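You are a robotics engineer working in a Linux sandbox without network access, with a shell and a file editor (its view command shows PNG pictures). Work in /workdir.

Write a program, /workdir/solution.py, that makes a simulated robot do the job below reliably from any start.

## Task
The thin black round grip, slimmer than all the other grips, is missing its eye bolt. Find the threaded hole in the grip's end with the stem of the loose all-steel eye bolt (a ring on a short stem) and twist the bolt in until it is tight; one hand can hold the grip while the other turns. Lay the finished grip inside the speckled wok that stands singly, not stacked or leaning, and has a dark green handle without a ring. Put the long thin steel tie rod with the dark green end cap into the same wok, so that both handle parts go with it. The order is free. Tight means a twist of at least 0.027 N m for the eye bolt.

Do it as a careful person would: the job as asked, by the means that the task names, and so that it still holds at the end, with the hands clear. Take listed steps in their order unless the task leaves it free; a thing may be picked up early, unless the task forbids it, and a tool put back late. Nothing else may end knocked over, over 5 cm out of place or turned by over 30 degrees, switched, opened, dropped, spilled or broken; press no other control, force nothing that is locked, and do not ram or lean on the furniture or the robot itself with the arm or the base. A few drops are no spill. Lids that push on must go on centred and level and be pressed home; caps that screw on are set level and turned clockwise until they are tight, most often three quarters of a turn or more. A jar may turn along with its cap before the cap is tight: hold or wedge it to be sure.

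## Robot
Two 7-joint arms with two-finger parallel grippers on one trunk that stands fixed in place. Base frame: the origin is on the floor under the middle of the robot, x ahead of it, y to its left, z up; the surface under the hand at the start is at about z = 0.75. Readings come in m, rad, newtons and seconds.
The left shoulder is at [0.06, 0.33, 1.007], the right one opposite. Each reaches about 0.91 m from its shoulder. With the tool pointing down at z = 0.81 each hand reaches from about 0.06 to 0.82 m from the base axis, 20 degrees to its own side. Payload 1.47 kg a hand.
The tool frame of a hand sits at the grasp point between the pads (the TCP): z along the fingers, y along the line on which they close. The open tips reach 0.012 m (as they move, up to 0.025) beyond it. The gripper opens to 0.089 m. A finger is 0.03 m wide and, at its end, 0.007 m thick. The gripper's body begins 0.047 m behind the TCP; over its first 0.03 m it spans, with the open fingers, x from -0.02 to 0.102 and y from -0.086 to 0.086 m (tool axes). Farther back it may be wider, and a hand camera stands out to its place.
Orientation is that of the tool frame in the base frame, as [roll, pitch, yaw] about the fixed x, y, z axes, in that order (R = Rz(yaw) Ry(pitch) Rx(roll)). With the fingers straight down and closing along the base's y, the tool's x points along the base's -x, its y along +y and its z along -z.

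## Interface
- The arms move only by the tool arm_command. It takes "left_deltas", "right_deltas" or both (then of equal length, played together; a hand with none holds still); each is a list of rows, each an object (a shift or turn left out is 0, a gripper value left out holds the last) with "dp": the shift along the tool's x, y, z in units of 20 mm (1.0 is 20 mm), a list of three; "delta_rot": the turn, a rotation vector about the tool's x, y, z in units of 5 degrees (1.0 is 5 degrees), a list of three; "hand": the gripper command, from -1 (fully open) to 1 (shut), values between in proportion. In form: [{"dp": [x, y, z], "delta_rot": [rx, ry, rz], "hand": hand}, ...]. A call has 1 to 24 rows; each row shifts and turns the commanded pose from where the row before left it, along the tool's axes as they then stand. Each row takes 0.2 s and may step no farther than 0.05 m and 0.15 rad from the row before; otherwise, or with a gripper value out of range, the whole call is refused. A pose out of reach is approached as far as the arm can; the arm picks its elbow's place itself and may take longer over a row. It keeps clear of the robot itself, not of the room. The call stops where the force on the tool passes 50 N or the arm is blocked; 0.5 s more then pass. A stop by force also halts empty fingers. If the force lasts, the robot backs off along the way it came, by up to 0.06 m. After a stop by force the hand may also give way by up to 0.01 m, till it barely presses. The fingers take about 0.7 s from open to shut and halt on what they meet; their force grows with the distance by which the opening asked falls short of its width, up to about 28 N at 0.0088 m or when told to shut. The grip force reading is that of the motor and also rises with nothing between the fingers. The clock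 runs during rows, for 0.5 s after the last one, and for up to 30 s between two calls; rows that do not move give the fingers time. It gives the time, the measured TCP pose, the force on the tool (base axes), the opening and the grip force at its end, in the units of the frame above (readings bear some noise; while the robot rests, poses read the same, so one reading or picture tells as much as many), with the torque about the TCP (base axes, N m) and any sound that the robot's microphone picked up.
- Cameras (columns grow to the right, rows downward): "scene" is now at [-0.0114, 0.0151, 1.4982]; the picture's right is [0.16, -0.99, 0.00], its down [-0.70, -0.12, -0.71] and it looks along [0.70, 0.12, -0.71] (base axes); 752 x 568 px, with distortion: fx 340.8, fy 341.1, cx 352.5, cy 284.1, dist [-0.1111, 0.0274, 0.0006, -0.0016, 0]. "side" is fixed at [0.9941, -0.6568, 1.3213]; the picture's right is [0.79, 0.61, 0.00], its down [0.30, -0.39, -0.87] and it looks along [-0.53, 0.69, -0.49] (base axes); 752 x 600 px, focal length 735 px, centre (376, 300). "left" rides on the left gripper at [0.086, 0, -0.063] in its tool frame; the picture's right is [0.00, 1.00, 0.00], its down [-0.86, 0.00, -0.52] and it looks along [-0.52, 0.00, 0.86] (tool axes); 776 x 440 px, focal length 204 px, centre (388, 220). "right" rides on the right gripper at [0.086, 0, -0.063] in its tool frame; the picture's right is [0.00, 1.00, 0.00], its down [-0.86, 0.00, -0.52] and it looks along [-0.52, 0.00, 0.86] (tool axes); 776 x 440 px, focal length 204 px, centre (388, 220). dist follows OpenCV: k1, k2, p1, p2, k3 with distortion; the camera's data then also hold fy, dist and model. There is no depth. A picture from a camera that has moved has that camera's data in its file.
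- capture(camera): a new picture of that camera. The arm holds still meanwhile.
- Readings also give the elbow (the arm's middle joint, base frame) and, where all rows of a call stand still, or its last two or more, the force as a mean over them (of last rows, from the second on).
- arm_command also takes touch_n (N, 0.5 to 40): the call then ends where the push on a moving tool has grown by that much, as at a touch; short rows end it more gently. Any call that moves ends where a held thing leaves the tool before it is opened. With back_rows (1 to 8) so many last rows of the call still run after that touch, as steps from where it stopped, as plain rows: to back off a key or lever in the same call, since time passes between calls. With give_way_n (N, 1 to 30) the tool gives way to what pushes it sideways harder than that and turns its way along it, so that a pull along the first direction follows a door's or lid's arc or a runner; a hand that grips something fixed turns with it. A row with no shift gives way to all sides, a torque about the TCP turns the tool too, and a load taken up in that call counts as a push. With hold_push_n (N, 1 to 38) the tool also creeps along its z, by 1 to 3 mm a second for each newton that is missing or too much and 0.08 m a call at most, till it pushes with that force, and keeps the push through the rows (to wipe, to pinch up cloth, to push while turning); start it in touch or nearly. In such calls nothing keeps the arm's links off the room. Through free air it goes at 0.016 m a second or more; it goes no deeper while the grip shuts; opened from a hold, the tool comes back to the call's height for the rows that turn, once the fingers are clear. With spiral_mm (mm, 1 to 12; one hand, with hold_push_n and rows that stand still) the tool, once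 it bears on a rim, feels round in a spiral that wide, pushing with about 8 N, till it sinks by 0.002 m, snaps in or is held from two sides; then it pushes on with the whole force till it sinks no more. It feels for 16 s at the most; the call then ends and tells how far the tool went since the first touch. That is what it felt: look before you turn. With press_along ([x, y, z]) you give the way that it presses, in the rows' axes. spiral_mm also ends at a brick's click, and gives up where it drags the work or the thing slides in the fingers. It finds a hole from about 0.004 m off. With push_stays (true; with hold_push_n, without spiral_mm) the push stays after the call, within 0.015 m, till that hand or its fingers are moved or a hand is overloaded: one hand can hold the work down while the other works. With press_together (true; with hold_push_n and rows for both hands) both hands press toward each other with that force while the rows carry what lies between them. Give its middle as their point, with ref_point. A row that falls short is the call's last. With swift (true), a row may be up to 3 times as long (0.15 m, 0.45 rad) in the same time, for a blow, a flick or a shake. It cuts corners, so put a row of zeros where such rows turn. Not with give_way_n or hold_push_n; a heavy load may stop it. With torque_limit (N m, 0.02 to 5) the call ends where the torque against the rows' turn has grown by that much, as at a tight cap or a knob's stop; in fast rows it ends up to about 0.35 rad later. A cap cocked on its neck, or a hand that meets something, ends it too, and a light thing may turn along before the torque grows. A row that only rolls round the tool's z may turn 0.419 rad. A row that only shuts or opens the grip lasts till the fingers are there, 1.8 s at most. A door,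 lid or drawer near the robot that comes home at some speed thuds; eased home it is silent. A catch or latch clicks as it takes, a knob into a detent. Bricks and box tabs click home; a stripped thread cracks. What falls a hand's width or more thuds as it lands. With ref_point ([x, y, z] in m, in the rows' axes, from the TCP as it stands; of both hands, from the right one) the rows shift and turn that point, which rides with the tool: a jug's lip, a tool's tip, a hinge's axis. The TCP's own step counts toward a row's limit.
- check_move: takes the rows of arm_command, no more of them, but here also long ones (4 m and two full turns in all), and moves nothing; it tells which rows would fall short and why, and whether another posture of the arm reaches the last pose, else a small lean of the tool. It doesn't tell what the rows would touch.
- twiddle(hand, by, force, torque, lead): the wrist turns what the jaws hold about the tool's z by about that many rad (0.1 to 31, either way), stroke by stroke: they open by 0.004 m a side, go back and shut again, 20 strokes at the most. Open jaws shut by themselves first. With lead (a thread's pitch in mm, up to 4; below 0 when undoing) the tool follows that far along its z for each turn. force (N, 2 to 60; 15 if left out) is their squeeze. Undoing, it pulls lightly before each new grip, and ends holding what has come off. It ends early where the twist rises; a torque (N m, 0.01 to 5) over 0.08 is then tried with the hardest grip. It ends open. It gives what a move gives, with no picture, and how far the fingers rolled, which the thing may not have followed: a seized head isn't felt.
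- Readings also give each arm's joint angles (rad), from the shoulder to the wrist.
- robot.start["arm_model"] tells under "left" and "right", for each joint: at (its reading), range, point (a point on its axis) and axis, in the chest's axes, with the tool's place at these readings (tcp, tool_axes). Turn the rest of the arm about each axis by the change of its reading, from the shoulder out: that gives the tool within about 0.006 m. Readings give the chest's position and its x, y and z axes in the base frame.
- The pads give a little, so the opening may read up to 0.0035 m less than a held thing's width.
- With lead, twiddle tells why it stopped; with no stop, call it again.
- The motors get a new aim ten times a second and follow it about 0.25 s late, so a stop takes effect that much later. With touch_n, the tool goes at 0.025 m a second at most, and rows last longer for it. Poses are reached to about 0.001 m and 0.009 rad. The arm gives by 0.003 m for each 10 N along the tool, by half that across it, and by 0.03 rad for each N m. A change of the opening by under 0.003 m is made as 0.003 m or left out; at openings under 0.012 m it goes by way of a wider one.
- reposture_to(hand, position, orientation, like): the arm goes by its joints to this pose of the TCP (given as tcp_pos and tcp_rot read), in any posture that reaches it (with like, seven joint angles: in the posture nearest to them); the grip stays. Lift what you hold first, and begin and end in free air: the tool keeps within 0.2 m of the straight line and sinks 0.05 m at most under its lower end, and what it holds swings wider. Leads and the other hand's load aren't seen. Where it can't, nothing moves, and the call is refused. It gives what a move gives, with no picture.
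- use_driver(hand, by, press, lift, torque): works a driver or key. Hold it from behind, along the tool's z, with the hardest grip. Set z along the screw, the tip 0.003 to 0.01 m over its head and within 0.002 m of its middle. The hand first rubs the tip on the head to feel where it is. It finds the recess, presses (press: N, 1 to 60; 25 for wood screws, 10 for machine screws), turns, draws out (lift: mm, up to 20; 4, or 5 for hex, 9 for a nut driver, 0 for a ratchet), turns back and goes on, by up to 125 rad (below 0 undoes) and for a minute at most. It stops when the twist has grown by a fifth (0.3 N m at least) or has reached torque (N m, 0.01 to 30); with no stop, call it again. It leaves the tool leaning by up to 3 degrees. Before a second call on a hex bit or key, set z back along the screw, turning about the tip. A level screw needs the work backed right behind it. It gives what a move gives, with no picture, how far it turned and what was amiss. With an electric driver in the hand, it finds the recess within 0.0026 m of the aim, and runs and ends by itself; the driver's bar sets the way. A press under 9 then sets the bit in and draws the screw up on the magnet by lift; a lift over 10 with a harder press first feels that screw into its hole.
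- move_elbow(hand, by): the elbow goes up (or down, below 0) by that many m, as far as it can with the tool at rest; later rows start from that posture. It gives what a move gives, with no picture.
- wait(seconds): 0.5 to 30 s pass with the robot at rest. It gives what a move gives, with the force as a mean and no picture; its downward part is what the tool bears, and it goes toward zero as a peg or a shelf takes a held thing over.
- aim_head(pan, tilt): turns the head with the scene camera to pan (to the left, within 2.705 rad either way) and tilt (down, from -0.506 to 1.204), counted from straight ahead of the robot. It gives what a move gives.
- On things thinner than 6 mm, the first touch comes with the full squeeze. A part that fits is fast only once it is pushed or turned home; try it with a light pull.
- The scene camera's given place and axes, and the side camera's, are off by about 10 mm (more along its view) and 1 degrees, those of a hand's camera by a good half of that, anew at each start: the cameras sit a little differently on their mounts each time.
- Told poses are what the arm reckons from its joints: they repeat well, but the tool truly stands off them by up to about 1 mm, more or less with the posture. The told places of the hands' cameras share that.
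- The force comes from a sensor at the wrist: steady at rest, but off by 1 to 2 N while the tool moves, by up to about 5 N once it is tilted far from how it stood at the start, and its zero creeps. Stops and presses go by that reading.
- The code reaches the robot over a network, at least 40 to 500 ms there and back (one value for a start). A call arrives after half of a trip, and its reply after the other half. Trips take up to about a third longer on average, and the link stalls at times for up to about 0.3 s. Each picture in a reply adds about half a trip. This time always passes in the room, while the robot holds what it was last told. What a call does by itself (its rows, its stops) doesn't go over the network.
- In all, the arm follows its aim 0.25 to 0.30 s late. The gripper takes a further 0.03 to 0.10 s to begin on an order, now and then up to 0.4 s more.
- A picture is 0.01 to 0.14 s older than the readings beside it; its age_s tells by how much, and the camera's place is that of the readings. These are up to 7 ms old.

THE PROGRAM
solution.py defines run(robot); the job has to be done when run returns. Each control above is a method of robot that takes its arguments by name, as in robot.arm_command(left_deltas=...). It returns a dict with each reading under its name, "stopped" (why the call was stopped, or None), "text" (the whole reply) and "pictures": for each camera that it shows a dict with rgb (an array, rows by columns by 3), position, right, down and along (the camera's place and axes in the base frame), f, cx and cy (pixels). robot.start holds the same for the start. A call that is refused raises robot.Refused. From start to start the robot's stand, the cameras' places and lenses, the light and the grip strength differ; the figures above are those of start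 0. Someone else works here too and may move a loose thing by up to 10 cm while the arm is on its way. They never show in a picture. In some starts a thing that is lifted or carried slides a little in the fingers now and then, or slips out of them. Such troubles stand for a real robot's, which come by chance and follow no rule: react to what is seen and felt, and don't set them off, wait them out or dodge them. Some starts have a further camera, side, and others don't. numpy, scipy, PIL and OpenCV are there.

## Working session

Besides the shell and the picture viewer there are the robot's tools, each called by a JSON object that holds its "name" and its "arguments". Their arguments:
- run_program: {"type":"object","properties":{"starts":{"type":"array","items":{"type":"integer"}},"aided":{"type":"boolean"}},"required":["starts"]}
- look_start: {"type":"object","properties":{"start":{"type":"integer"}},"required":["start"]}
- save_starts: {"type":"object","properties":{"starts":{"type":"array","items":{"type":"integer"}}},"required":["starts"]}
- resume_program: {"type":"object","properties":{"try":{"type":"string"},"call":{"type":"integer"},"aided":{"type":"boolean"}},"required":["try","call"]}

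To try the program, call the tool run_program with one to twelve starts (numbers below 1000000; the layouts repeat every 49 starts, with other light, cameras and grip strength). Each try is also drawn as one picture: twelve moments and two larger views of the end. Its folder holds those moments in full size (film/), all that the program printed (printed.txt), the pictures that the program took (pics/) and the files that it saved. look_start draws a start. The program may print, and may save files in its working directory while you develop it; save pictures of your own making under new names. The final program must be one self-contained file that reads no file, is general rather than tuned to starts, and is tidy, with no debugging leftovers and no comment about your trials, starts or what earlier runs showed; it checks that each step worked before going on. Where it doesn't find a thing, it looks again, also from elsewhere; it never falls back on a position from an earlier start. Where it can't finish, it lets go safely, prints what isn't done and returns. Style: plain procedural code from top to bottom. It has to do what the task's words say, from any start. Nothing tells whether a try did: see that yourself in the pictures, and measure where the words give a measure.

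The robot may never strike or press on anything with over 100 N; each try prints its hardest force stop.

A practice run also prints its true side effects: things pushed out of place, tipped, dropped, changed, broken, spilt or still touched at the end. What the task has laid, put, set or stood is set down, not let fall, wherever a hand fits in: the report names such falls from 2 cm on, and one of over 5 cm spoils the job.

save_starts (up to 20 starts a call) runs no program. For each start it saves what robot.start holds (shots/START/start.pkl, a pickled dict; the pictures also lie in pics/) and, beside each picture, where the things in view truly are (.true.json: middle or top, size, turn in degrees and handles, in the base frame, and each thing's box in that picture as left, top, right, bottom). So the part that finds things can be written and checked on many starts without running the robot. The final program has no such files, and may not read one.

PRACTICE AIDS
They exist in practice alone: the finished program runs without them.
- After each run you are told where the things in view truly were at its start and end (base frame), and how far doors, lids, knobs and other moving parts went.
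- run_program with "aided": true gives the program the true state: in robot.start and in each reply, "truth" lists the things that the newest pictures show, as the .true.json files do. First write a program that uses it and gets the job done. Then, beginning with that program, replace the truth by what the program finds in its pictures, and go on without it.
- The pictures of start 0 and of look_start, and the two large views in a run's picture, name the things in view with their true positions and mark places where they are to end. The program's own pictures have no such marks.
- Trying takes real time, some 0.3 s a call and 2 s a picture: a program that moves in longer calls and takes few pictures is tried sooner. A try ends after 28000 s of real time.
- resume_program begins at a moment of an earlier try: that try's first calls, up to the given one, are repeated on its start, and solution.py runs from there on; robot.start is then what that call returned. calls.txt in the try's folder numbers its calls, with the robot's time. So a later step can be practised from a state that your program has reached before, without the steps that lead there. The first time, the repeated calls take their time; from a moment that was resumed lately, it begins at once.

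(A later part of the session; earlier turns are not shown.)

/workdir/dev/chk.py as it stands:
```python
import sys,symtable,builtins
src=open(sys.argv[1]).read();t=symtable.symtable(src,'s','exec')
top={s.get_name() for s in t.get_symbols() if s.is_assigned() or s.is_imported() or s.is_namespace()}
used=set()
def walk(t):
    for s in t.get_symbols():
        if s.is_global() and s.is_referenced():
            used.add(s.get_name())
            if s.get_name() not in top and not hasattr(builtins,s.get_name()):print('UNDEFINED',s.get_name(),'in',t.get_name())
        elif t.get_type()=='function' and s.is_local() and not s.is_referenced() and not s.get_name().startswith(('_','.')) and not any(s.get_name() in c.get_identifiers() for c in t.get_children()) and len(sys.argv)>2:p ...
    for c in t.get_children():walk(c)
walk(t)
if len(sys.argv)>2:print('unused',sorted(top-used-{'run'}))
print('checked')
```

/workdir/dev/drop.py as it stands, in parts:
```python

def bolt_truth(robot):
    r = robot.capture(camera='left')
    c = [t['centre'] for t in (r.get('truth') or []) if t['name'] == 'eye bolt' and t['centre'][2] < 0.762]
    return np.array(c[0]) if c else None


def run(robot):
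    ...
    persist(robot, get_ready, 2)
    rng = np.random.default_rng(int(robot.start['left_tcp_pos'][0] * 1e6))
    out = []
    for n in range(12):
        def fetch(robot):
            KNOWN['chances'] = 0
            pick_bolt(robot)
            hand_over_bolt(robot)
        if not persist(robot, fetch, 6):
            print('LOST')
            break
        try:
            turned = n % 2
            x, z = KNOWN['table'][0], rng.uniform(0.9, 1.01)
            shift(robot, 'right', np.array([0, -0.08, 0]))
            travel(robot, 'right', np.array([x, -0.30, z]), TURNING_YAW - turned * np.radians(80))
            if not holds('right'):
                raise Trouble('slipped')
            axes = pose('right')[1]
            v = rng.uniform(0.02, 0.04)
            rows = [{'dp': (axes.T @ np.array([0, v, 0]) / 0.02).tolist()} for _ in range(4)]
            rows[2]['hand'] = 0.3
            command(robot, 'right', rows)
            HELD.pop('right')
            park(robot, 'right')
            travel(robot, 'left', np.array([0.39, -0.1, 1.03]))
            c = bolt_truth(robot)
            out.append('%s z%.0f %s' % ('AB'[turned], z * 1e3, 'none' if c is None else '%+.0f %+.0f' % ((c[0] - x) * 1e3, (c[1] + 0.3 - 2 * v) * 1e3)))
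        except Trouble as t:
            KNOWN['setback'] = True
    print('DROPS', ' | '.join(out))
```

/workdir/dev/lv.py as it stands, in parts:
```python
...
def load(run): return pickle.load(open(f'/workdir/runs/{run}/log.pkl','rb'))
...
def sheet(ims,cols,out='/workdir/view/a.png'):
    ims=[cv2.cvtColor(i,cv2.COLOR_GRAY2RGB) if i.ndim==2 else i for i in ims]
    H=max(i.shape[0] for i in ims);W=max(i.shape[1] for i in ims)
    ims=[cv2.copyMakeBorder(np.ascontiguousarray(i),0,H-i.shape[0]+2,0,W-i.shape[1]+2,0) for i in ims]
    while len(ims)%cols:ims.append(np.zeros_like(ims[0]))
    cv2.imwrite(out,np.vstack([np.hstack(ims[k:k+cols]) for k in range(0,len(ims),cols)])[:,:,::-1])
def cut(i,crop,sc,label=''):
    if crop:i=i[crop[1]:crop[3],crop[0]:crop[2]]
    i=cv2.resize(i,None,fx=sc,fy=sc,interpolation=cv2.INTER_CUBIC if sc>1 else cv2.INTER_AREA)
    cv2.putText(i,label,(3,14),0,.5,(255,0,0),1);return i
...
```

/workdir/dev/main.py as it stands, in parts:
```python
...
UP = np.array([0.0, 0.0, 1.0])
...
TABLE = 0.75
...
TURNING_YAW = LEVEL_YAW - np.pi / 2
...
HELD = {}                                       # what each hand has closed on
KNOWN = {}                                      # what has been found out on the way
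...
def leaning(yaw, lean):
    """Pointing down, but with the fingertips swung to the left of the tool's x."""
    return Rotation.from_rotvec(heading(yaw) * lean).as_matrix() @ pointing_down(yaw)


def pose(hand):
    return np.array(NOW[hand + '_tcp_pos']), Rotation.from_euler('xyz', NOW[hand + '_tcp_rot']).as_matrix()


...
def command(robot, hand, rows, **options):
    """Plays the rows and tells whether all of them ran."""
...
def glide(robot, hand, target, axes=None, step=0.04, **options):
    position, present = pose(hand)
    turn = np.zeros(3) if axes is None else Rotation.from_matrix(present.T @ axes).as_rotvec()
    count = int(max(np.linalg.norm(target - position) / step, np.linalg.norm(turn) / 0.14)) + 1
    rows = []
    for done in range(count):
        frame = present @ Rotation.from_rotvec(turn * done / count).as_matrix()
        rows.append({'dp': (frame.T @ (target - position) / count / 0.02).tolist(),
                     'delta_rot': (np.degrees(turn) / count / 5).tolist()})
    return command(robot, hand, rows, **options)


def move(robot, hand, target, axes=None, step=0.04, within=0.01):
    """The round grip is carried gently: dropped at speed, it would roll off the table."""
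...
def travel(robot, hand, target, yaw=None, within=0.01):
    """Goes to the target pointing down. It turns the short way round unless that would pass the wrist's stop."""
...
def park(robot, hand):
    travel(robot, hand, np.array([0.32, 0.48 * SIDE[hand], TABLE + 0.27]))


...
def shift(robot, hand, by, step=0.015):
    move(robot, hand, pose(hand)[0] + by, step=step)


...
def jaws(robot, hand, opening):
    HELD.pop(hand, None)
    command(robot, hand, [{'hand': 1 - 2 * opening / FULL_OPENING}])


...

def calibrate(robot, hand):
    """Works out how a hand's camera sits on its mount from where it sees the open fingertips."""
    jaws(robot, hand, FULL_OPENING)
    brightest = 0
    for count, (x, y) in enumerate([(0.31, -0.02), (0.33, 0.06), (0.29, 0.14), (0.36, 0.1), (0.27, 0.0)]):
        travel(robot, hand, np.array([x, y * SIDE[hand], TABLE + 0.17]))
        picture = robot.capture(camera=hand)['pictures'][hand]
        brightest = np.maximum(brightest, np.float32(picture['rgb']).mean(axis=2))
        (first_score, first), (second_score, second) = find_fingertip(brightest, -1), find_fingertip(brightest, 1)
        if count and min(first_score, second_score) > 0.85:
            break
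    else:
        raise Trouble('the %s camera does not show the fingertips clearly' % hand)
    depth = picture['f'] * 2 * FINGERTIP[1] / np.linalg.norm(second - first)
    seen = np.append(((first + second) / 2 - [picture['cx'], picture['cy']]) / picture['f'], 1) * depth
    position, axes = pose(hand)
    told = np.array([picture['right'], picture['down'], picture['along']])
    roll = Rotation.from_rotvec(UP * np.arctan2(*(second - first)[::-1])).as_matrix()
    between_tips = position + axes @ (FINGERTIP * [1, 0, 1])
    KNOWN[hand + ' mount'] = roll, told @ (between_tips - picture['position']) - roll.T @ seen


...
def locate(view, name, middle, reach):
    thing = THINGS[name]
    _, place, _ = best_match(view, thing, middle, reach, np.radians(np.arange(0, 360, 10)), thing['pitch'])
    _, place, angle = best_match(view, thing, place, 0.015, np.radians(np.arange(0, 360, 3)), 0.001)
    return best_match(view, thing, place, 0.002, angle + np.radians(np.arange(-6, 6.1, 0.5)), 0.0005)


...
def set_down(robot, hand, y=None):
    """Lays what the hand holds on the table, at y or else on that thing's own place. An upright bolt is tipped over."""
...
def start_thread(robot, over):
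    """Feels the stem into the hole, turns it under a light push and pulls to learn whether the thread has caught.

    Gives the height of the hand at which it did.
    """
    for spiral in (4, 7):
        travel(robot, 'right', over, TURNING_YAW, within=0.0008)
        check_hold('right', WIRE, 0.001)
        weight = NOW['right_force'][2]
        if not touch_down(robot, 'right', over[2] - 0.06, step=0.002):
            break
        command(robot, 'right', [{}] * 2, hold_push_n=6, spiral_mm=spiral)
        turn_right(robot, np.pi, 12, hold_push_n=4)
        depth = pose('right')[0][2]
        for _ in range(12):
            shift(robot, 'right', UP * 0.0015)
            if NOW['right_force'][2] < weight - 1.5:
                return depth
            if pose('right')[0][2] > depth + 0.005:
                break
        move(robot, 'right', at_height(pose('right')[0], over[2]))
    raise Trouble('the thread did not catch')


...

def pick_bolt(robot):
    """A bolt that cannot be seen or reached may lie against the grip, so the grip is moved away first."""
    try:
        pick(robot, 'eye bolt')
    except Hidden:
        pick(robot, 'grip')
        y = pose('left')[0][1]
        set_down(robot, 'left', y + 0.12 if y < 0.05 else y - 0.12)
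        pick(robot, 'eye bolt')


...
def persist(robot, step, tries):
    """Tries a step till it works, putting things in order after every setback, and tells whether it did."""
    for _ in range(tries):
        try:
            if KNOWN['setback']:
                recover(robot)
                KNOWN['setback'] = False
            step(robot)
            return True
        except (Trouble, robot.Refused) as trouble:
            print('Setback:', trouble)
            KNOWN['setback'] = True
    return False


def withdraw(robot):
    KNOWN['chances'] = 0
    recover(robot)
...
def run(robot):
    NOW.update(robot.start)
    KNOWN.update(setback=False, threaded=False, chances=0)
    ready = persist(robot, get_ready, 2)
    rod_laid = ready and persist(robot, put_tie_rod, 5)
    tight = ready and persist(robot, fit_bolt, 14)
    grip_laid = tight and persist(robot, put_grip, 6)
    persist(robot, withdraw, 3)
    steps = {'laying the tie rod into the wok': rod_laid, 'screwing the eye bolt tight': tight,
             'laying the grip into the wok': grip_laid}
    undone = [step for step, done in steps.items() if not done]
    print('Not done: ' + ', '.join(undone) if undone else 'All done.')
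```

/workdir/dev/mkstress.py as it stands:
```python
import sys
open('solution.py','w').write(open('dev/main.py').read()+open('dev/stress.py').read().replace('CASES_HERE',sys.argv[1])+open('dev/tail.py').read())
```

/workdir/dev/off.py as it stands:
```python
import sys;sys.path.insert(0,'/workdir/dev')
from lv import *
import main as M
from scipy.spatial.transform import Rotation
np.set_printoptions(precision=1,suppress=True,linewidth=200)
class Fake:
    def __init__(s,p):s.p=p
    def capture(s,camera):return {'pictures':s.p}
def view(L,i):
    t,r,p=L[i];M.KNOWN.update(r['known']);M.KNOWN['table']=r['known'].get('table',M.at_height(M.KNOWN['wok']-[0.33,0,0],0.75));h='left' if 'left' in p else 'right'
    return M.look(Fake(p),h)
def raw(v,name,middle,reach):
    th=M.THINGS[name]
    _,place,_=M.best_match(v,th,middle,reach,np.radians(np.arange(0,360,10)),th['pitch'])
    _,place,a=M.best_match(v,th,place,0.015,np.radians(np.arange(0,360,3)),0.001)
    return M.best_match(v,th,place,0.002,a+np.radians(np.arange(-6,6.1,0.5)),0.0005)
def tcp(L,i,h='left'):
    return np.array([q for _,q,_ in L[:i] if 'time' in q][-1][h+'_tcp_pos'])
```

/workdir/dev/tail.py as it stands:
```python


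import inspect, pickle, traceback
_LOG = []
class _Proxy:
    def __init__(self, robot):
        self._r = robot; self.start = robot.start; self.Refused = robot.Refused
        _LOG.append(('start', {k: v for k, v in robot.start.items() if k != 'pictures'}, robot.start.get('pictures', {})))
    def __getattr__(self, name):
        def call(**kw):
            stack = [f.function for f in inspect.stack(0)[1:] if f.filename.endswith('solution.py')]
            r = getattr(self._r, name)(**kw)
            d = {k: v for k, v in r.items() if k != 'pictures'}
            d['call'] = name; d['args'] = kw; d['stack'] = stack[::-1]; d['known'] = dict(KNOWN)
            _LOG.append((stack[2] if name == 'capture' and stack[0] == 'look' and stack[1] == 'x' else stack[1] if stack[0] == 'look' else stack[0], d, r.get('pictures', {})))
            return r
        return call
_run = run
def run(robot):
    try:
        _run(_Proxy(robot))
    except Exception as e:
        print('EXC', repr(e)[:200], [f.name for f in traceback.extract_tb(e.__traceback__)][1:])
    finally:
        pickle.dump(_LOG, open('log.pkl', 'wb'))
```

{"name": "run_program", "arguments": {"starts": [0,1,2,3,4,5], "aided": true}}

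```text
start 0: the program ran to its end; ended at 2817 s after 1250 calls; force stops 0; side effects: tie rod was dropped, not set down; handle tie rod was let fall 13 cm into its place; picture: runs/028_start0/film.png
truly, at the start (base frame, m): thin round grip middle [0.356, -0.155, 0.761], turned -90.0 degrees; wok top [0.737, 0.048, 0.753], turned -75.0 degrees; handle tie rod middle [0.442, 0.063, 0.764], turned -90.0 degrees; speckled wok middle [0.737, 0.048, 0.794], turned -75.0 degrees; tie rod end cap middle [0.415, 0.063, 0.764], slid to 0.0002 (shut 0.0, open 0.08); eye bolt middle [0.419, -0.06, 0.752], turned -90.0 degrees; eye bolt middle [0.638, -0.288, 0.796], turned -90.0 degrees; eye bolt middle [0.651, -0.239, 0.77], turned -90.0 degrees; eye bolt middle [0.639, -0.338, 0.77], turned -90.0 degrees; eye bolt middle [0.657, -0.305, 0.77], turned -90.0 degrees; thick round grip middle [0.723, -0.288, 0.796], turned -90.0 degrees; patterned rag middle [0.681, -0.122, 0.752], its own corners [[0.613, -0.136, 0.755], [0.62, -0.1, 0.753], [0.744, -0.109, 0.753], [0.738, -0.145, 0.755]], 41% lying open; wok handle middle [0.747, -0.23, 0.793], turned -175.0 degrees; wok handle middle [0.673, 0.279, 0.811], turned -74.0 degrees; eyeless round grip middle [0.72, -0.272, 0.77], turned -90.0 degrees
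truly, at the end (base frame, m): thin round grip middle [0.418, 0.065, 0.761], turned -90.0 degrees; wok top [0.737, 0.048, 0.753], turned -75.0 degrees; handle tie rod middle [0.449, -0.209, 0.762], turned -11.0 degrees; speckled wok middle [0.737, 0.048, 0.794], turned -75.0 degrees; tie rod end cap middle [0.443, -0.237, 0.766], slid to 0.0553 (shut 0.0, open 0.08); eye bolt middle [0.386, -0.269, 0.752], turned 150.0 degrees; eye bolt middle [0.638, -0.288, 0.796], turned -90.0 degrees; eye bolt middle [0.651, -0.239, 0.77], turned -90.0 degrees; patterned rag middle [0.681, -0.122, 0.752], its own corners [[0.613, -0.136, 0.755], [0.62, -0.1, 0.753], [0.744, -0.109, 0.753], [0.738, -0.145, 0.755]], 41% lying open; eye bolt middle [0.657, -0.305, 0.77], turned -90.0 degrees; eye bolt middle [0.639, -0.338, 0.77], turned -90.0 degrees; bare wok middle [0.72, -0.524, 0.849], turned 108.0 degrees; bare wok middle [0.72, -0.524, 0.842], turned 90.0 degrees; wok handle middle [0.747, -0.23, 0.793], turned -175.0 degrees; bare wok middle [0.72, -0.524, 0.834], turned 126.0 degrees; thick round grip middle [0.723, -0.288, 0.796], turned -90.0 degrees
truly, parts that move: tie rod end cap slides from 0 (shut) to 80 (open) mm: 0.2 at the start, -0 to 80 on the way, 55.3 at the end
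Setback: the eye bolt is not where it was seen
Setback: the right hand has no good hold
Setback: the fingers did not get down beside the eye bolt
Setback: the eye bolt is not where it was seen
Setback: the eye bolt is not where it was seen
Setback: the left hand was stopped on its way
Setback: the left hand was stopped on its way
DROPS A z983 +1 +271 | B z932 none | A z945 none | B z917 -18 -30 | A z983 -18 -33 | B z911 -18 -37 | A z981 -18 -35 | B z967 -18 -45 | A z965 -18 -33 | B z934 -18 -23 | A z902 -18 -38 | B z977 -16 -9

start 1: the program ran to its end; ended at 2330 s after 834 calls; force stops 0; side effects: grip/cap was dropped, not set down; picture: runs/028_start1/film.png
truly, at the start (base frame, m): thin round grip middle [0.306, -0.155, 0.761], turned -90.0 degrees; wok top [0.687, 0.048, 0.753], turned -75.0 degrees; handle tie rod middle [0.392, 0.063, 0.764], turned -90.0 degrees; speckled wok middle [0.687, 0.048, 0.794], turned -75.0 degrees; nut middle [0.629, 0.195, 0.815], turned 16.0 degrees; tie rod end cap middle [0.365, 0.063, 0.764], slid to 0.0002 (shut 0.0, open 0.08); wok handle middle [0.623, 0.28, 0.811], turned -74.0 degrees; eye bolt middle [0.588, -0.288, 0.796], turned -90.0 degrees; eye bolt middle [0.369, -0.06, 0.752], turned -90.0 degrees; eye bolt middle [0.601, -0.239, 0.77], turned -90.0 degrees; eye bolt middle [0.607, -0.305, 0.77], turned -90.0 degrees; eye bolt middle [0.589, -0.338, 0.77], turned -90.0 degrees; thick round grip middle [0.673, -0.288, 0.796], turned -90.0 degrees; patterned rag middle [0.631, -0.122, 0.752], its own corners [[0.563, -0.136, 0.755], [0.57, -0.1, 0.753], [0.694, -0.109, 0.753], [0.688, -0.145, 0.755]], 41% lying open; wok handle middle [0.697, -0.23, 0.793], turned -175.0 degrees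; eyeless round grip middle [0.67, -0.272, 0.77], turned -90.0 degrees
truly, at the end (base frame, m): thin round grip middle [0.366, 0.048, 0.761], turned 90.0 degrees; handle tie rod middle [0.4, 0.026, 0.764], turned 107.0 degrees; speckled wok middle [0.687, 0.048, 0.794], turned -75.0 degrees; tie rod end cap middle [0.374, 0.018, 0.764], slid to -0.0 (shut 0.0, open 0.08); eye bolt middle [0.349, -0.242, 0.772], turned 170.0 degrees; patterned rag middle [0.631, -0.122, 0.752], its own corners [[0.563, -0.136, 0.755], [0.57, -0.1, 0.753], [0.694, -0.109, 0.753], [0.688, -0.145, 0.755]], 41% lying open; nut middle [0.629, 0.195, 0.815], turned 16.0 degrees; eye bolt middle [0.601, -0.239, 0.77], turned -90.0 degrees; screwdriver middle [0.692, 0.077, 0.773], turned 6.0 degrees; eye bolt middle [0.588, -0.288, 0.796], turned -90.0 degrees; eye bolt middle [0.589, -0.338, 0.77], turned -90.0 degrees; wok handle middle [0.623, 0.28, 0.811], turned -74.0 degrees; bare wok middle [0.67, -0.524, 0.849], turned 108.0 degrees; bare wok middle [0.67, -0.524, 0.842], turned 90.0 degrees; nut middle [0.717, -0.136, 0.758], turned -76.0 degrees; bare wok middle [0.67, -0.524, 0.834], turned 126.0 degrees
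truly, parts that move: tie rod end cap slides from 0 (shut) to 80 (open) mm: 0.2 at the start, 0 to 1 on the way, -0 at the end
Setback: the eye bolt is not where it was seen
Setback: the eye bolt is not where it was seen
Setback: the eye bolt is not where it was seen
Setback: the eye bolt is not where it was seen
Setback: the eye bolt is not where it was seen
Setback: the eye bolt is not where it was seen
LOST
DROPS A z960 -5 +37 | B z947 -24 +30 | A z994 none

start 2: the program ran to its end; ended at 853 s after 376 calls; force stops 0; side effects: tie rod cap is still touched; tie rod is still touched; picture: runs/028_start2/film.png
truly, at the start (base frame, m): thin round grip middle [0.356, -0.055, 0.761], turned -90.0 degrees; wok top [0.737, 0.148, 0.753], turned -75.0 degrees; handle tie rod middle [0.442, 0.163, 0.764], turned -90.0 degrees; speckled wok middle [0.737, 0.148, 0.794], turned -75.0 degrees; tie rod end cap middle [0.415, 0.163, 0.764], slid to 0.0002 (shut 0.0, open 0.08); eye bolt middle [0.419, 0.04, 0.752], turned -90.0 degrees; wok handle middle [0.673, 0.379, 0.811], turned -74.0 degrees; eye bolt middle [0.638, -0.188, 0.796], turned -90.0 degrees
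truly, at the end (base frame, m): thin round grip middle [0.422, 0.065, 0.761], turned -90.0 degrees; wok top [0.737, 0.148, 0.753], turned -75.0 degrees; handle tie rod middle [0.413, -0.031, 0.834], turned -17.0 degrees; speckled wok middle [0.737, 0.148, 0.794], turned -75.0 degrees; tie rod end cap middle [0.414, -0.03, 0.858], slid to 0.0035 (shut 0.0, open 0.08); eye bolt middle [0.407, -0.238, 0.772], turned -10.0 degrees; eye bolt middle [0.638, -0.188, 0.796], turned -90.0 degrees; patterned rag middle [0.681, -0.022, 0.752], its own corners [[0.613, -0.036, 0.755], [0.62, 0.0, 0.753], [0.744, -0.009, 0.753], [0.738, -0.045, 0.755]], 41% lying open; eye bolt middle [0.657, -0.205, 0.77], turned -90.0 degrees; eyeless round grip middle [0.72, -0.172, 0.77], turned -90.0 degrees; thick round grip middle [0.737, -0.139, 0.77], turned -90.0 degrees; thick round grip middle [0.723, -0.188, 0.796], turned -90.0 degrees; wok handle middle [0.747, -0.13, 0.793], turned -175.0 degrees; steel tray middle [0.725, -0.188, 0.772], turned -90.0 degrees; screwdriver middle [0.742, 0.177, 0.773], turned 6.0 degrees; screw middle [0.783, -0.03, 0.762], turned 154.0 degrees
truly, parts that move: tie rod end cap slides from 0 (shut) to 80 (open) mm: 0.2 at the start, 0 to 3.7 on the way, 3.5 at the end
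Setback: the eye bolt is not where it was seen
Setback: the right hand has no good hold
Setback: the right hand has no good hold
Setback: the right hand has no good hold
Setback: the right hand has no good hold
Setback: the right hand has no good hold
LOST
DROPS A z922 none

start 3: the program ran to its end; ended at 2360 s after 844 calls; force stops 0; side effects: grip/cap was dropped, not set down; picture: runs/028_start3/film.png
truly, at the start (base frame, m): thin round grip middle [0.406, -0.105, 0.761], turned -90.0 degrees; wok top [0.787, 0.098, 0.753], turned -75.0 degrees; handle tie rod middle [0.492, 0.113, 0.764], turned -90.0 degrees; speckled wok middle [0.787, 0.098, 0.794], turned -75.0 degrees; tie rod end cap middle [0.465, 0.113, 0.764], slid to 0.0002 (shut 0.0, open 0.08); eye bolt middle [0.469, -0.01, 0.752], turned -90.0 degrees; nut middle [0.729, 0.245, 0.815], turned 16.0 degrees; wok handle middle [0.723, 0.329, 0.811], turned -74.0 degrees; eye bolt middle [0.688, -0.238, 0.796], turned -90.0 degrees
truly, at the end (base frame, m): thin round grip middle [0.472, 0.065, 0.761], turned -90.0 degrees; wok top [0.787, 0.098, 0.753], turned -75.0 degrees; handle tie rod middle [0.501, 0.182, 0.764], turned 86.0 degrees; speckled wok middle [0.787, 0.098, 0.794], turned -75.0 degrees; tie rod end cap middle [0.475, 0.187, 0.764], slid to 0.0002 (shut 0.0, open 0.08); nut middle [0.729, 0.245, 0.815], turned 16.0 degrees; wok handle middle [0.723, 0.329, 0.811], turned -74.0 degrees; screwdriver middle [0.792, 0.127, 0.773], turned 6.0 degrees; eye bolt middle [0.456, -0.243, 0.772], turned 170.0 degrees; patterned rag middle [0.731, -0.072, 0.752], its own corners [[0.663, -0.086, 0.755], [0.67, -0.05, 0.753], [0.794, -0.059, 0.753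], [0.788, -0.095, 0.755]], 41% lying open
truly, parts that move: tie rod end cap slides from 0 (shut) to 80 (open) mm: 0.2 at the start, 0.2 to 0.3 on the way, 0.2 at the end
Setback: the eye bolt is not where it was seen
Setback: the eye bolt is not where it was seen
Setback: the eye bolt is not where it was seen
Setback: the eye bolt is not where it was seen
Setback: the eye bolt is not where it was seen
Setback: the eye bolt is not where it was seen
LOST
DROPS A z1000 -12 +34 | B z918 +24 +39 | A z949 +28 +87 | B z963 -24 +27 | A z906 -13 +41 | B z916 +20 +36 | A z987 -1 +45 | B z949 -34 +27 | A z967 none

start 4: the program ran to its end; ended at 1405 s after 721 calls; force stops 0; side effects: grip/cap was dropped, not set down; picture: runs/028_start4/film.png
truly, at the start (base frame, m): thin round grip middle [0.306, -0.105, 0.761], turned -90.0 degrees; wok top [0.687, 0.098, 0.753], turned -75.0 degrees; handle tie rod middle [0.392, 0.113, 0.764], turned -90.0 degrees; speckled wok middle [0.687, 0.098, 0.794], turned -75.0 degrees; eye bolt middle [0.369, -0.01, 0.752], turned -90.0 degrees; tie rod end cap middle [0.365, 0.113, 0.764], slid to 0.0002 (shut 0.0, open 0.08); eye bolt middle [0.588, -0.238, 0.796], turned -90.0 degrees; eye bolt middle [0.601, -0.189, 0.77], turned -90.0 degrees; eye bolt middle [0.607, -0.255, 0.77], turned -90.0 degrees; patterned rag middle [0.631, -0.072, 0.752], its own corners [[0.563, -0.086, 0.755], [0.57, -0.05, 0.753], [0.694, -0.059, 0.753], [0.688, -0.095, 0.755]], 41% lying open; eye bolt middle [0.589, -0.288, 0.77], turned -90.0 degrees; thick round grip middle [0.673, -0.238, 0.796], turned -90.0 degrees; wok handle middle [0.697, -0.18, 0.793], turned -175.0 degrees; eyeless round grip middle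 [0.67, -0.222, 0.77], turned -90.0 degrees; thick round grip middle [0.687, -0.189, 0.77], turned -90.0 degrees; wok handle middle [0.623, 0.33, 0.811], turned -74.0 degrees
truly, at the end (base frame, m): thin round grip middle [0.371, 0.022, 0.761], turned -90.0 degrees; wok top [0.687, 0.098, 0.753], turned -75.0 degrees; handle tie rod middle [0.393, 0.124, 0.764], turned -93.0 degrees; speckled wok middle [0.687, 0.098, 0.794], turned -75.0 degrees; eye bolt middle [0.384, -0.211, 0.752], turned 170.0 degrees; eye bolt middle [0.588, -0.238, 0.796], turned -90.0 degrees; eye bolt middle [0.601, -0.189, 0.77], turned -90.0 degrees; tie rod end cap middle [0.366, 0.125, 0.764], slid to 0.0002 (shut 0.0, open 0.08); patterned rag middle [0.631, -0.072, 0.752], its own corners [[0.563, -0.086, 0.755], [0.57, -0.05, 0.753], [0.694, -0.059, 0.753], [0.688, -0.095, 0.755]], 41% lying open; eye bolt middle [0.607, -0.255, 0.77], turned -90.0 degrees; eye bolt middle [0.589, -0.288, 0.77], turned -90.0 degrees; thick round grip middle [0.673, -0.238, 0.796], turned -90.0 degrees; wok handle middle [0.697, -0.18, 0.793], turned -175.0 degrees; bare wok middle [0.67, -0.474, 0.849], turned 108.0 degrees; bare wok middle [0.67, -0.474, 0.842], turned 90.0 degrees; eyeless round grip middle [0.67, -0.222, 0.77], turned -90.0 degrees
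truly, parts that move: tie rod end cap slides from 0 (shut) to 80 (open) mm: 0.2 at the start, 0.2 to 0.2 on the way, 0.2 at the end
Setback: the left hand was stopped on its way
Setback: the left hand was stopped on its way
Setback: the left hand was stopped on its way
Setback: the left hand was stopped on its way
Setback: the left hand was stopped on its way
Setback: the left hand was stopped on its way
Setback: the left hand was stopped on its way
Setback: the left hand was stopped on its way
Setback: the left hand was stopped on its way
DROPS A z954 -12 +46 | A z997 -1 +42 | B z919 +22 +43 | A z924 +13 +39 | B z925 -20 +38 | A z978 -3 +49 | A z944 -1 +53 | B z952 +26 +32

start 5: the program ran to its end; ended at 2466 s after 954 calls; force stops 0; side effects: none; picture: runs/028_start5/film.png
truly, at the start (base frame, m): thin round grip middle [0.356, -0.105, 0.761], turned -90.0 degrees; wok top [0.737, 0.098, 0.753], turned -75.0 degrees; handle tie rod middle [0.442, 0.113, 0.764], turned -90.0 degrees; speckled wok middle [0.737, 0.098, 0.794], turned -75.0 degrees; eye bolt middle [0.419, -0.01, 0.752], turned -90.0 degrees; tie rod end cap middle [0.415, 0.113, 0.764], slid to 0.0002 (shut 0.0, open 0.08); eye bolt middle [0.638, -0.238, 0.796], turned -90.0 degrees; eye bolt middle [0.651, -0.189, 0.77], turned -90.0 degrees
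truly, at the end (base frame, m): thin round grip middle [0.421, 0.13, 0.761], turned -90.0 degrees; wok top [0.737, 0.098, 0.753], turned -75.0 degrees; handle tie rod middle [0.456, 0.067, 0.764], turned -91.0 degrees; speckled wok middle [0.737, 0.098, 0.794], turned -75.0 degrees; tie rod end cap middle [0.429, 0.067, 0.764], slid to -0.0 (shut 0.0, open 0.08); eye bolt middle [0.406, -0.187, 0.772], turned -10.0 degrees; patterned rag middle [0.681, -0.072, 0.752], its own corners [[0.613, -0.086, 0.755], [0.62, -0.05, 0.753], [0.744, -0.059, 0.753], [0.738, -0.095, 0.755]], 41% lying open; screwdriver middle [0.742, 0.127, 0.773], turned 6.0 degrees; eye bolt middle [0.651, -0.189, 0.77], turned -90.0 degrees; nut middle [0.711, 0.255, 0.815], turned 16.0 degrees; wok handle middle [0.673, 0.329, 0.811], turned -74.0 degrees; eye bolt middle [0.638, -0.238, 0.796], turned -90.0 degrees; nut middle [0.767, -0.106, 0.757], turned -74.0 degrees; eye bolt middle [0.657, -0.255, 0.77], turned -90.0 degrees; screw middle [0.774, -0.115, 0.76], turned -55.0 degrees; thick round grip middle [0.737, -0.189, 0.77], turned -90.0 degrees
truly, parts that move: tie rod end cap slides from 0 (shut) to 80 (open) mm: 0.2 at the start, 0 to 0.3 on the way, -0 at the end
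Setback: the eye bolt is not where it was seen
Setback: the eye bolt is not where it was seen
Setback: the eye bolt is not where it was seen
Setback: the eye bolt is not where it was seen
Setback: the eye bolt is not where it was seen
Setback: the eye bolt is not where it was seen
LOST
DROPS A z998 none
```

```bash
cd /workdir && python3 - <<'E'
import sys;sys.path.insert(0,'dev')
from off import *
ims=[]
for run in ['028_start5','028_start1','028_start3']:
    L=load(run)
    k=[i for i,(t,r,p) in enumerate(L) if t=='bolt_truth'][-1]
    n=0
    for i in range(k+1,len(L)):
        t,r,p=L[i]
        if p and 'time' not in r and 'calibrate' not in r['stack']:
            h='left' if 'left' in p else 'right';v=view(L,i);tp=tcp(L,i,h);st=r['stack']
            s,pl,a=M.locate(v,'eye bolt',tp,0.45 if st[-2]=='search' else 0.12)
            c=[t['centre'] for t in r.get('truth') or [] if t['name']=='eye bolt' and t['centre'][0]<0.52]
            print(run,i,st[-2],h,tp*1e3,'%.2f'%s,pl*1e3,round(np.degrees(a)),c)
            if c and n<5:
                q=v['lens']@(np.array(c[0])-v['position']);x,y=int(q[0]/q[2]),int(q[1]/q[2])
                x=min(max(x,45),730);y=min(max(y,45),395)
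                ims.append(cut(np.uint8(v['rgb']),(x-45,y-45,x+45,y+45),3,'%d %s'%(i,st[-2])))
            n+=1
            if n==7:break
    while len(ims)%5:ims.append(np.zeros((270,270,3),np.uint8))
sheet(ims,5)
E
```

```text
028_start5 50 search left [ 390.7    0.4 1029.4] 0.83 [388.2 117.3 753. ] 266 [[0.406, -0.187, 0.772]]
028_start5 53 approach left [408.9 117.7 880.4] 0.85 [389.4 112.7 753. ] 360 [[0.406, -0.187, 0.772]]
028_start5 55 approach left [398.3 112.1 810.8] 0.76 [393.8 113.6 753. ] 180 [[0.406, -0.187, 0.772]]
028_start5 58 approach left [374.8 112.4 880.2] 0.80 [379.3 112.4 753. ] 1 [[0.406, -0.187, 0.772]]
028_start5 61 approach left [399.  113.2 880.7] 0.83 [390.  113.7 753. ] 0 [[0.406, -0.187, 0.772]]
028_start5 63 approach left [399.3 113.3 809.6] 0.75 [394. 114. 753.] 224 [[0.406, -0.187, 0.772]]
028_start5 66 approach left [373.3 112.7 879.9] 0.78 [379.8 112.1 753. ] 1 [[0.406, -0.187, 0.772]]
028_start1 177 search left [ 389.9   -0.1 1029.5] 0.59 [335.9 132.9 753. ] -1 [[0.349, -0.242, 0.772]]
028_start1 180 approach left [355.9 132.9 880.1] 0.73 [340.9 125.9 753. ] -1 [[0.349, -0.242, 0.772]]
028_start1 182 approach left [349.7 125.3 809.7] 0.60 [345.2 125.3 753. ] 180 [[0.349, -0.242, 0.772]]
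028_start1 184 approach left [362.7 118.3 880.2] 0.81 [340.7 124.3 753. ] 357 [[0.349, -0.242, 0.772]]
028_start1 186 approach left [360.7 122.9 879.8] 0.76 [340.7 125.9 753. ] 358 [[0.349, -0.242, 0.772]]
028_start1 188 approach left [349.  125.4 810.5] 0.60 [345.5 125.9 753. ] 181 [[0.349, -0.242, 0.772]]
028_start1 191 approach left [325.4 125.6 879.6] 0.80 [332.4 124.6 753. ] 358 [[0.349, -0.242, 0.772]]
028_start3 420 search left [ 389.8   -0.4 1029.6] 0.57 [443.  154.7 753. ] 352 [[0.456, -0.243, 0.772]]
028_start3 423 search left [ 360.2 -220.7  989.6] 0.49 [442.1 155.7 753. ] 10 [[0.456, -0.243, 0.772]]
028_start3 425 search left [359.3 180.  951.1] -1.00 [661.3 -23.2 753. ] 0 [[0.456, -0.243, 0.772]]
028_start3 427 search left [460.7 -79.3 949.8] 0.48 [443.5 162.9 753. ] 254 [[0.456, -0.243, 0.772]]
028_start3 429 search left [299.7 -80.2 950.6] 0.48 [454.7 162.4 753. ] 240 [[0.456, -0.243, 0.772]]
028_start3 432 approach left [463.8 153.2 880.5] 0.37 [445.  141.1 753. ] 148 [[0.456, -0.243, 0.772]]
028_start3 434 search left [459.2 -81.4 949.1] 0.48 [443.9 163.  753. ] 256 [[0.456, -0.243, 0.772]]
```

View /workdir/view/a.png

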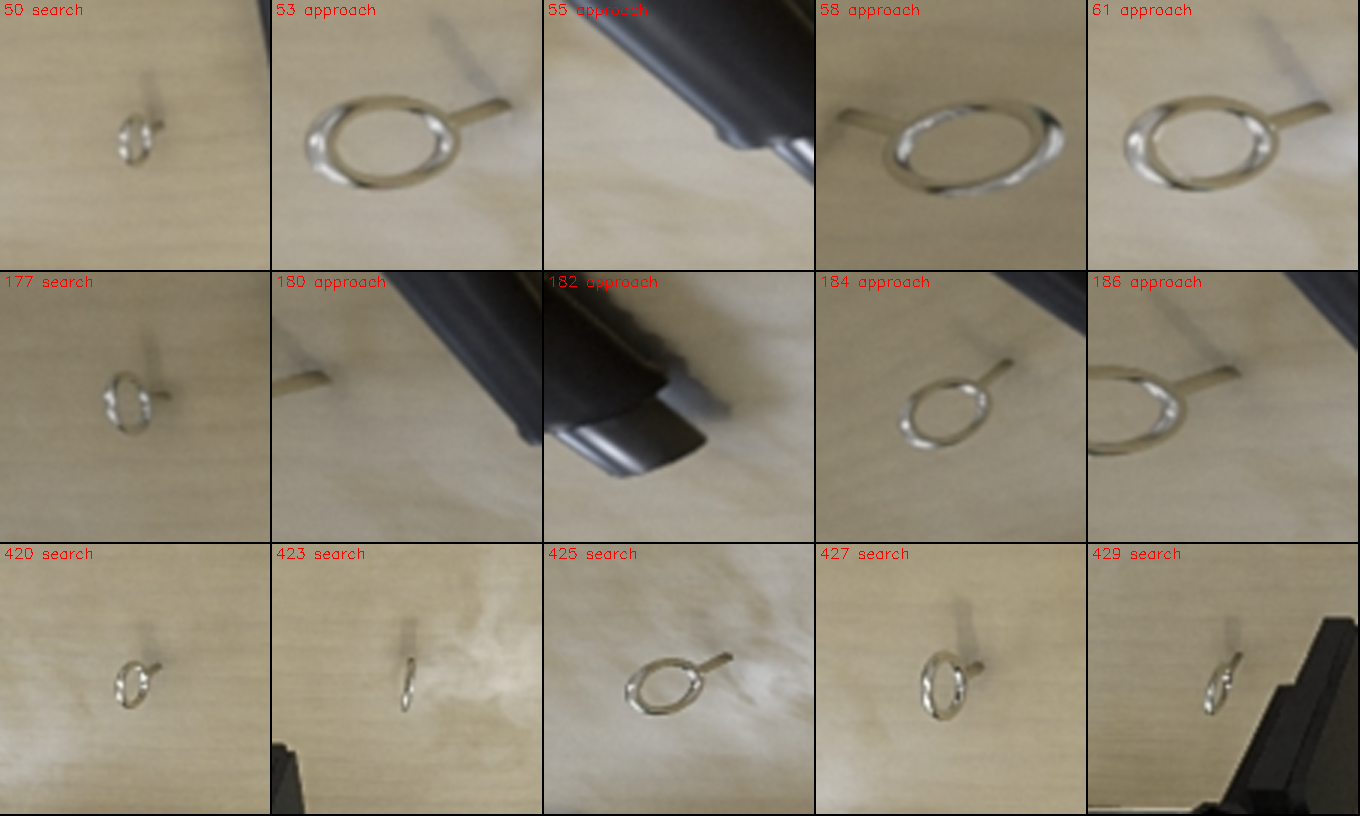

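```bash
cd /workdir && python3 - <<'E'
s=open('dev/main.py').read()
def rep(a,b):
    global s
    assert s.count(a)==1,a
    s=s.replace(a,b)
rep('''def pick_bolt(robot):
    """A bolt that cannot be seen or reached may lie against the grip, so the grip is moved away first."""
''','''def tip_over_bolt(robot):
    """Passes the right fingers under the way that they carry the bolt, just above what lies flat on the table."""
    park(robot, 'left')
    jaws(robot, 'right', 0.02)
    start = np.array([KNOWN['table'][0] - 0.01, -0.42, TABLE + 0.054])
    travel(robot, 'right', start + UP * 0.06, np.pi)
    move(robot, 'right', start)
    glide(robot, 'right', start * [1, 0, 1], step=0.01, touch_n=3)
    shift(robot, 'right', UP * 0.06)
    park(robot, 'right')


def pick_bolt(robot):
    """A bolt that cannot be seen or reached may have fallen against the grip or have come to stand on its stem."""
''')
rep('''        set_down(robot, 'left', y + 0.12 if y < 0.05 else y - 0.12)
''','''        set_down(robot, 'left', y + 0.12 if y < 0.05 else y - 0.12)
        tip_over_bolt(robot)
''')
rep('''    """Tries a step till it works, putting things in order after every setback, and tells whether it did."""
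    for _ in range(tries):
''','''    """Tries a step till it works, putting things in order after every setback, and tells whether it did.

    It gives up sooner on a thing that stays hidden.
    """
    misses = 0
    for _ in range(tries):
''')
rep('''            KNOWN['setback'] = True
    return False
''','''            KNOWN['setback'] = True
            misses = misses + 1 if isinstance(trouble, Hidden) else 0
            if misses == 4:
                break
    return False
''')
rep("persist(robot, put_tie_rod, 5)","persist(robot, put_tie_rod, 10)")
rep("persist(robot, fit_bolt, 14)","persist(robot, fit_bolt, 30)")
rep("persist(robot, put_grip, 6)","persist(robot, put_grip, 15)")
open('dev/main.py','w').write(s)

d=open('dev/drop.py').read()
a=d.index("            turned = n % 2");b=d.index("            HELD.pop('right')")
d=d[:a]+'''            turned = n % 3 == 0
            x, z = KNOWN['table'][0] - 0.01, rng.uniform(0.95, 1.01)
            shift(robot, 'right', np.array([0, -0.08, 0]))
            if turned:
                p = KNOWN['table'] + [rng.uniform(0.12, 0.165), rng.uniform(-0.33, -0.2), 0.075]
                park(robot, 'left')
                travel(robot, 'right', p + UP * 0.06, np.pi)
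                move(robot, 'right', p, leaning(np.pi, -0.4))
                jaws(robot, 'right', 0.04)
                shift(robot, 'right', np.array([-0.05, 0, 0.08]))
                v = 0
            else:
                travel(robot, 'right', np.array([x, rng.uniform(-0.36, -0.25), z]), TURNING_YAW)
                axes = pose('right')[1]
                v = rng.uniform(0.02, 0.04)
                rows = [{'dp': (axes.T @ np.array([0, v, 0]) / 0.02).tolist()} for _ in range(4)]
                rows[2]['hand'] = 0.3
                command(robot, 'right', rows)
'''+d[b:].replace("HELD.pop('right')","HELD.pop('right', None)")
d=d.replace("t['centre'][2] < 0.762]","(t['centre'][2] < 0.762 or t['centre'][0] < KNOWN['table'][0] + 0.1)]")
d=d.replace("'%+.0f %+.0f' % ((c[0] - x) * 1e3, (c[1] + 0.3 - 2 * v) * 1e3)","str(((c - KNOWN['table']) * 1e3).round())")
d=d.replace("    rng =","    persist(robot, put_tie_rod, 5)\n    rng =").replace("range(12)","range(9)").replace("persist(robot, fetch, 6)","persist(robot, fetch, 12)")
open('dev/drop.py','w').write(d)
E
python3 dev/chk.py dev/main.py u; awk 'length>122' dev/main.py; cp dev/main.py dev/main_v28.py; cat dev/main.py dev/drop.py dev/tail.py > solution.py
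```

```text
unused []
checked
```

{"name": "run_program", "arguments": {"starts": [1,2,3,5], "aided": true}}

```text
start 1: the program ran to its end; ended at 1494 s after 561 calls; force stops 0; side effects: grip/cap was dropped, not set down; picture: runs/029_start1/film.png
truly, at the start (base frame, m): thin round grip middle [0.306, -0.155, 0.761], turned -90.0 degrees; wok top [0.687, 0.048, 0.753], turned -75.0 degrees; handle tie rod middle [0.392, 0.063, 0.764], turned -90.0 degrees; speckled wok middle [0.687, 0.048, 0.794], turned -75.0 degrees; nut middle [0.629, 0.195, 0.815], turned 16.0 degrees; tie rod end cap middle [0.365, 0.063, 0.764], slid to 0.0002 (shut 0.0, open 0.08); wok handle middle [0.623, 0.28, 0.811], turned -74.0 degrees; eye bolt middle [0.588, -0.288, 0.796], turned -90.0 degrees; eye bolt middle [0.369, -0.06, 0.752], turned -90.0 degrees; eye bolt middle [0.601, -0.239, 0.77], turned -90.0 degrees; eye bolt middle [0.607, -0.305, 0.77], turned -90.0 degrees; eye bolt middle [0.589, -0.338, 0.77], turned -90.0 degrees; thick round grip middle [0.673, -0.288, 0.796], turned -90.0 degrees; patterned rag middle [0.631, -0.122, 0.752], its own corners [[0.563, -0.136, 0.755], [0.57, -0.1, 0.753], [0.694, -0.109, 0.753], [0.688, -0.145, 0.755]], 41% lying open; wok handle middle [0.697, -0.23, 0.793], turned -175.0 degrees; eyeless round grip middle [0.67, -0.272, 0.77], turned -90.0 degrees
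truly, at the end (base frame, m): thin round grip middle [0.366, -0.039, 0.761], turned -90.0 degrees; wok top [0.687, 0.048, 0.753], turned -75.0 degrees; handle tie rod middle [0.652, 0.039, 0.767], turned 2.0 degrees; speckled wok middle [0.687, 0.048, 0.794], turned -75.0 degrees; eye bolt middle [0.343, -0.275, 0.772], turned 170.0 degrees; eye bolt middle [0.588, -0.288, 0.796], turned -90.0 degrees; eye bolt middle [0.589, -0.338, 0.77], turned -90.0 degrees; eye bolt middle [0.601, -0.239, 0.77], turned -90.0 degrees; eye bolt middle [0.607, -0.305, 0.77], turned -90.0 degrees; thick round grip middle [0.673, -0.288, 0.796], turned -90.0 degrees; eyeless round grip middle [0.67, -0.272, 0.77], turned -90.0 degrees; thick round grip middle [0.675, -0.338, 0.77], turned -90.0 degrees; steel tray middle [0.675, -0.288, 0.772], turned -90.0 degrees; wok handle middle [0.684, -0.342, 0.798], turned 3.0 degrees; patterned rag middle [0.631, -0.122, 0.752], its own corners [[0.563, -0.136, 0.755], [0.57, -0.1, 0.753], [0.694, -0.109, 0.753], [0.688, -0.145, 0.755]], 41% lying open; thick round grip middle [0.687, -0.239, 0.77], turned -90.0 degrees
truly, parts that move: tie rod end cap slides from 0 (shut) to 80 (open) mm: 0.2 at the start, 0.1 to 0.2 on the way, 0.1 at the end
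Setback: the eye bolt is not where it was seen
Setback: the eye bolt is not where it was seen
Setback: the eye bolt is not where it was seen
Setback: the eye bolt is not where it was seen
LOST
DROPS B z983 [ 143. -278.    2.] | A z1001 [ -10. -237.    2.] | A z979 [ -11. -327.    2.] | B z989 [ 126. -226.    2.] | A z992 [  -7. -323.   22.]

start 2: the program ran to its end; ended at 1501 s after 663 calls; force stops 0; side effects: grip/cap was dropped, not set down; picture: runs/029_start2/film.png
truly, at the start (base frame, m): thin round grip middle [0.356, -0.055, 0.761], turned -90.0 degrees; wok top [0.737, 0.148, 0.753], turned -75.0 degrees; handle tie rod middle [0.442, 0.163, 0.764], turned -90.0 degrees; speckled wok middle [0.737, 0.148, 0.794], turned -75.0 degrees; tie rod end cap middle [0.415, 0.163, 0.764], slid to 0.0002 (shut 0.0, open 0.08); eye bolt middle [0.419, 0.04, 0.752], turned -90.0 degrees; wok handle middle [0.673, 0.379, 0.811], turned -74.0 degrees; eye bolt middle [0.638, -0.188, 0.796], turned -90.0 degrees
truly, at the end (base frame, m): thin round grip middle [0.425, 0.082, 0.761], turned 86.0 degrees; handle tie rod middle [0.704, 0.142, 0.767], turned 2.0 degrees; speckled wok middle [0.737, 0.148, 0.794], turned -75.0 degrees; eye bolt middle [0.418, -0.161, 0.752], turned 136.0 degrees; eye bolt middle [0.638, -0.188, 0.796], turned -90.0 degrees; eye bolt middle [0.651, -0.139, 0.77], turned -90.0 degrees; eye bolt middle [0.639, -0.238, 0.77], turned -90.0 degrees; eye bolt middle [0.657, -0.205, 0.77], turned -90.0 degrees; patterned rag middle [0.681, -0.022, 0.752], its own corners [[0.613, -0.036, 0.755], [0.62, 0.0, 0.753], [0.744, -0.009, 0.753], [0.738, -0.045, 0.755]], 41% lying open; thick round grip middle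 [0.723, -0.188, 0.796], turned -90.0 degrees; eyeless round grip middle [0.72, -0.172, 0.77], turned -90.0 degrees; wok handle middle [0.747, -0.13, 0.793], turned -175.0 degrees; thick round grip middle [0.737, -0.139, 0.77], turned -90.0 degrees; steel tray middle [0.725, -0.188, 0.772], turned -90.0 degrees; wok handle middle [0.734, -0.242, 0.798], turned 3.0 degrees; bare wok middle [0.72, -0.424, 0.849], turned 108.0 degrees
truly, parts that move: tie rod end cap slides from 0 (shut) to 80 (open) mm: 0.2 at the start, 0.2 to 1.8 on the way, 1.8 at the end
Setback: the eye bolt is not to be seen on the table
Setback: the fingers did not get down beside the grip
DROPS B z962 [ 132. -218.    2.] | A z951 [ -10. -368.   22.] | A z990 [ -10. -356.   22.] | B z978 [ 126. -206.    2.] | A z994 [  -5. -384.    2.] | A z964 [  -6. -290.    2.] | A z998 [ -22. -463.    2.] | A z981 [  10. -307.    2.]

start 3: the program ran to its end; ended at 936 s after 296 calls; force stops 0; side effects: none; picture: runs/029_start3/film.png
truly, at the start (base frame, m): thin round grip middle [0.406, -0.105, 0.761], turned -90.0 degrees; wok top [0.787, 0.098, 0.753], turned -75.0 degrees; handle tie rod middle [0.492, 0.113, 0.764], turned -90.0 degrees; speckled wok middle [0.787, 0.098, 0.794], turned -75.0 degrees; tie rod end cap middle [0.465, 0.113, 0.764], slid to 0.0002 (shut 0.0, open 0.08); eye bolt middle [0.469, -0.01, 0.752], turned -90.0 degrees; nut middle [0.729, 0.245, 0.815], turned 16.0 degrees; wok handle middle [0.723, 0.329, 0.811], turned -74.0 degrees; eye bolt middle [0.688, -0.238, 0.796], turned -90.0 degrees
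truly, at the end (base frame, m): thin round grip middle [0.471, 0.137, 0.761], turned -90.0 degrees; wok top [0.787, 0.098, 0.753], turned -75.0 degrees; handle tie rod middle [0.754, 0.096, 0.767], turned 0.0 degrees; speckled wok middle [0.787, 0.098, 0.794], turned -75.0 degrees; eye bolt middle [0.58, -0.196, 0.772], turned 1.0 degrees; eye bolt middle [0.688, -0.238, 0.796], turned -90.0 degrees; eye bolt middle [0.701, -0.189, 0.77], turned -90.0 degrees; eye bolt middle [0.707, -0.255, 0.77], turned -90.0 degrees; eye bolt middle [0.689, -0.288, 0.77], turned -90.0 degrees; thick round grip middle [0.773, -0.238, 0.796], turned -90.0 degrees; eyeless round grip middle [0.77, -0.222, 0.77], turned -90.0 degrees; steel tray middle [0.775, -0.238, 0.772], turned -90.0 degrees; thick round grip middle [0.787, -0.189, 0.77], turned -90.0 degrees; wok handle middle [0.797, -0.18, 0.793], turned -175.0 degrees; thick round grip middle [0.775, -0.288, 0.77], turned -90.0 degrees; wok handle middle [0.784, -0.292, 0.798], turned 3.0 degrees
truly, parts that move: tie rod end cap slides from 0 (shut) to 80 (open) mm: 0.2 at the start, 0.1 to 0.2 on the way, 0.1 at the end
Setback: the eye bolt is not to be seen on the table
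Setback: the eye bolt is not to be seen on the table
Setback: the eye bolt is not where it was seen
Setback: the eye bolt is not where it was seen
LOST
DROPS B z1005 none

start 5: the program ran to its end; ended at 1047 s after 373 calls; force stops 0; side effects: none; picture: runs/029_start5/film.png
truly, at the start (base frame, m): thin round grip middle [0.356, -0.105, 0.761], turned -90.0 degrees; wok top [0.737, 0.098, 0.753], turned -75.0 degrees; handle tie rod middle [0.442, 0.113, 0.764], turned -90.0 degrees; speckled wok middle [0.737, 0.098, 0.794], turned -75.0 degrees; eye bolt middle [0.419, -0.01, 0.752], turned -90.0 degrees; tie rod end cap middle [0.415, 0.113, 0.764], slid to 0.0002 (shut 0.0, open 0.08); eye bolt middle [0.638, -0.238, 0.796], turned -90.0 degrees; eye bolt middle [0.651, -0.189, 0.77], turned -90.0 degrees
truly, at the end (base frame, m): thin round grip middle [0.419, 0.131, 0.761], turned -90.0 degrees; wok top [0.737, 0.098, 0.753], turned -75.0 degrees; handle tie rod middle [0.711, 0.095, 0.767], turned 0.0 degrees; speckled wok middle [0.737, 0.098, 0.794], turned -75.0 degrees; eye bolt middle [0.392, -0.288, 0.772], turned -10.0 degrees; eye bolt middle [0.638, -0.238, 0.796], turned -90.0 degrees; eye bolt middle [0.657, -0.255, 0.77], turned -90.0 degrees; eye bolt middle [0.651, -0.189, 0.77], turned -90.0 degrees; thick round grip middle [0.723, -0.238, 0.796], turned -90.0 degrees; thick round grip middle [0.725, -0.288, 0.77], turned -90.0 degrees; wok handle middle [0.734, -0.292, 0.798], turned 3.0 degrees; eyeless round grip middle [0.72, -0.222, 0.77], turned -90.0 degrees; steel tray middle [0.725, -0.238, 0.772], turned -90.0 degrees; thick round grip middle [0.743, -0.255, 0.77], turned -90.0 degrees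; bare wok middle [0.72, -0.474, 0.849], turned 108.0 degrees; bare wok middle [0.72, -0.474, 0.842], turned 90.0 degrees
truly, parts that move: tie rod end cap slides from 0 (shut) to 80 (open) mm: 0.2 at the start, 0 to 0.2 on the way, 0 at the end
Setback: the eye bolt is not where it was seen
Setback: the eye bolt is not where it was seen
Setback: the eye bolt is not where it was seen
Setback: the eye bolt is not where it was seen
LOST
DROPS B z1004 [ 146. -286.    2.] | A z1005 [ -10. -384.   22.]
```

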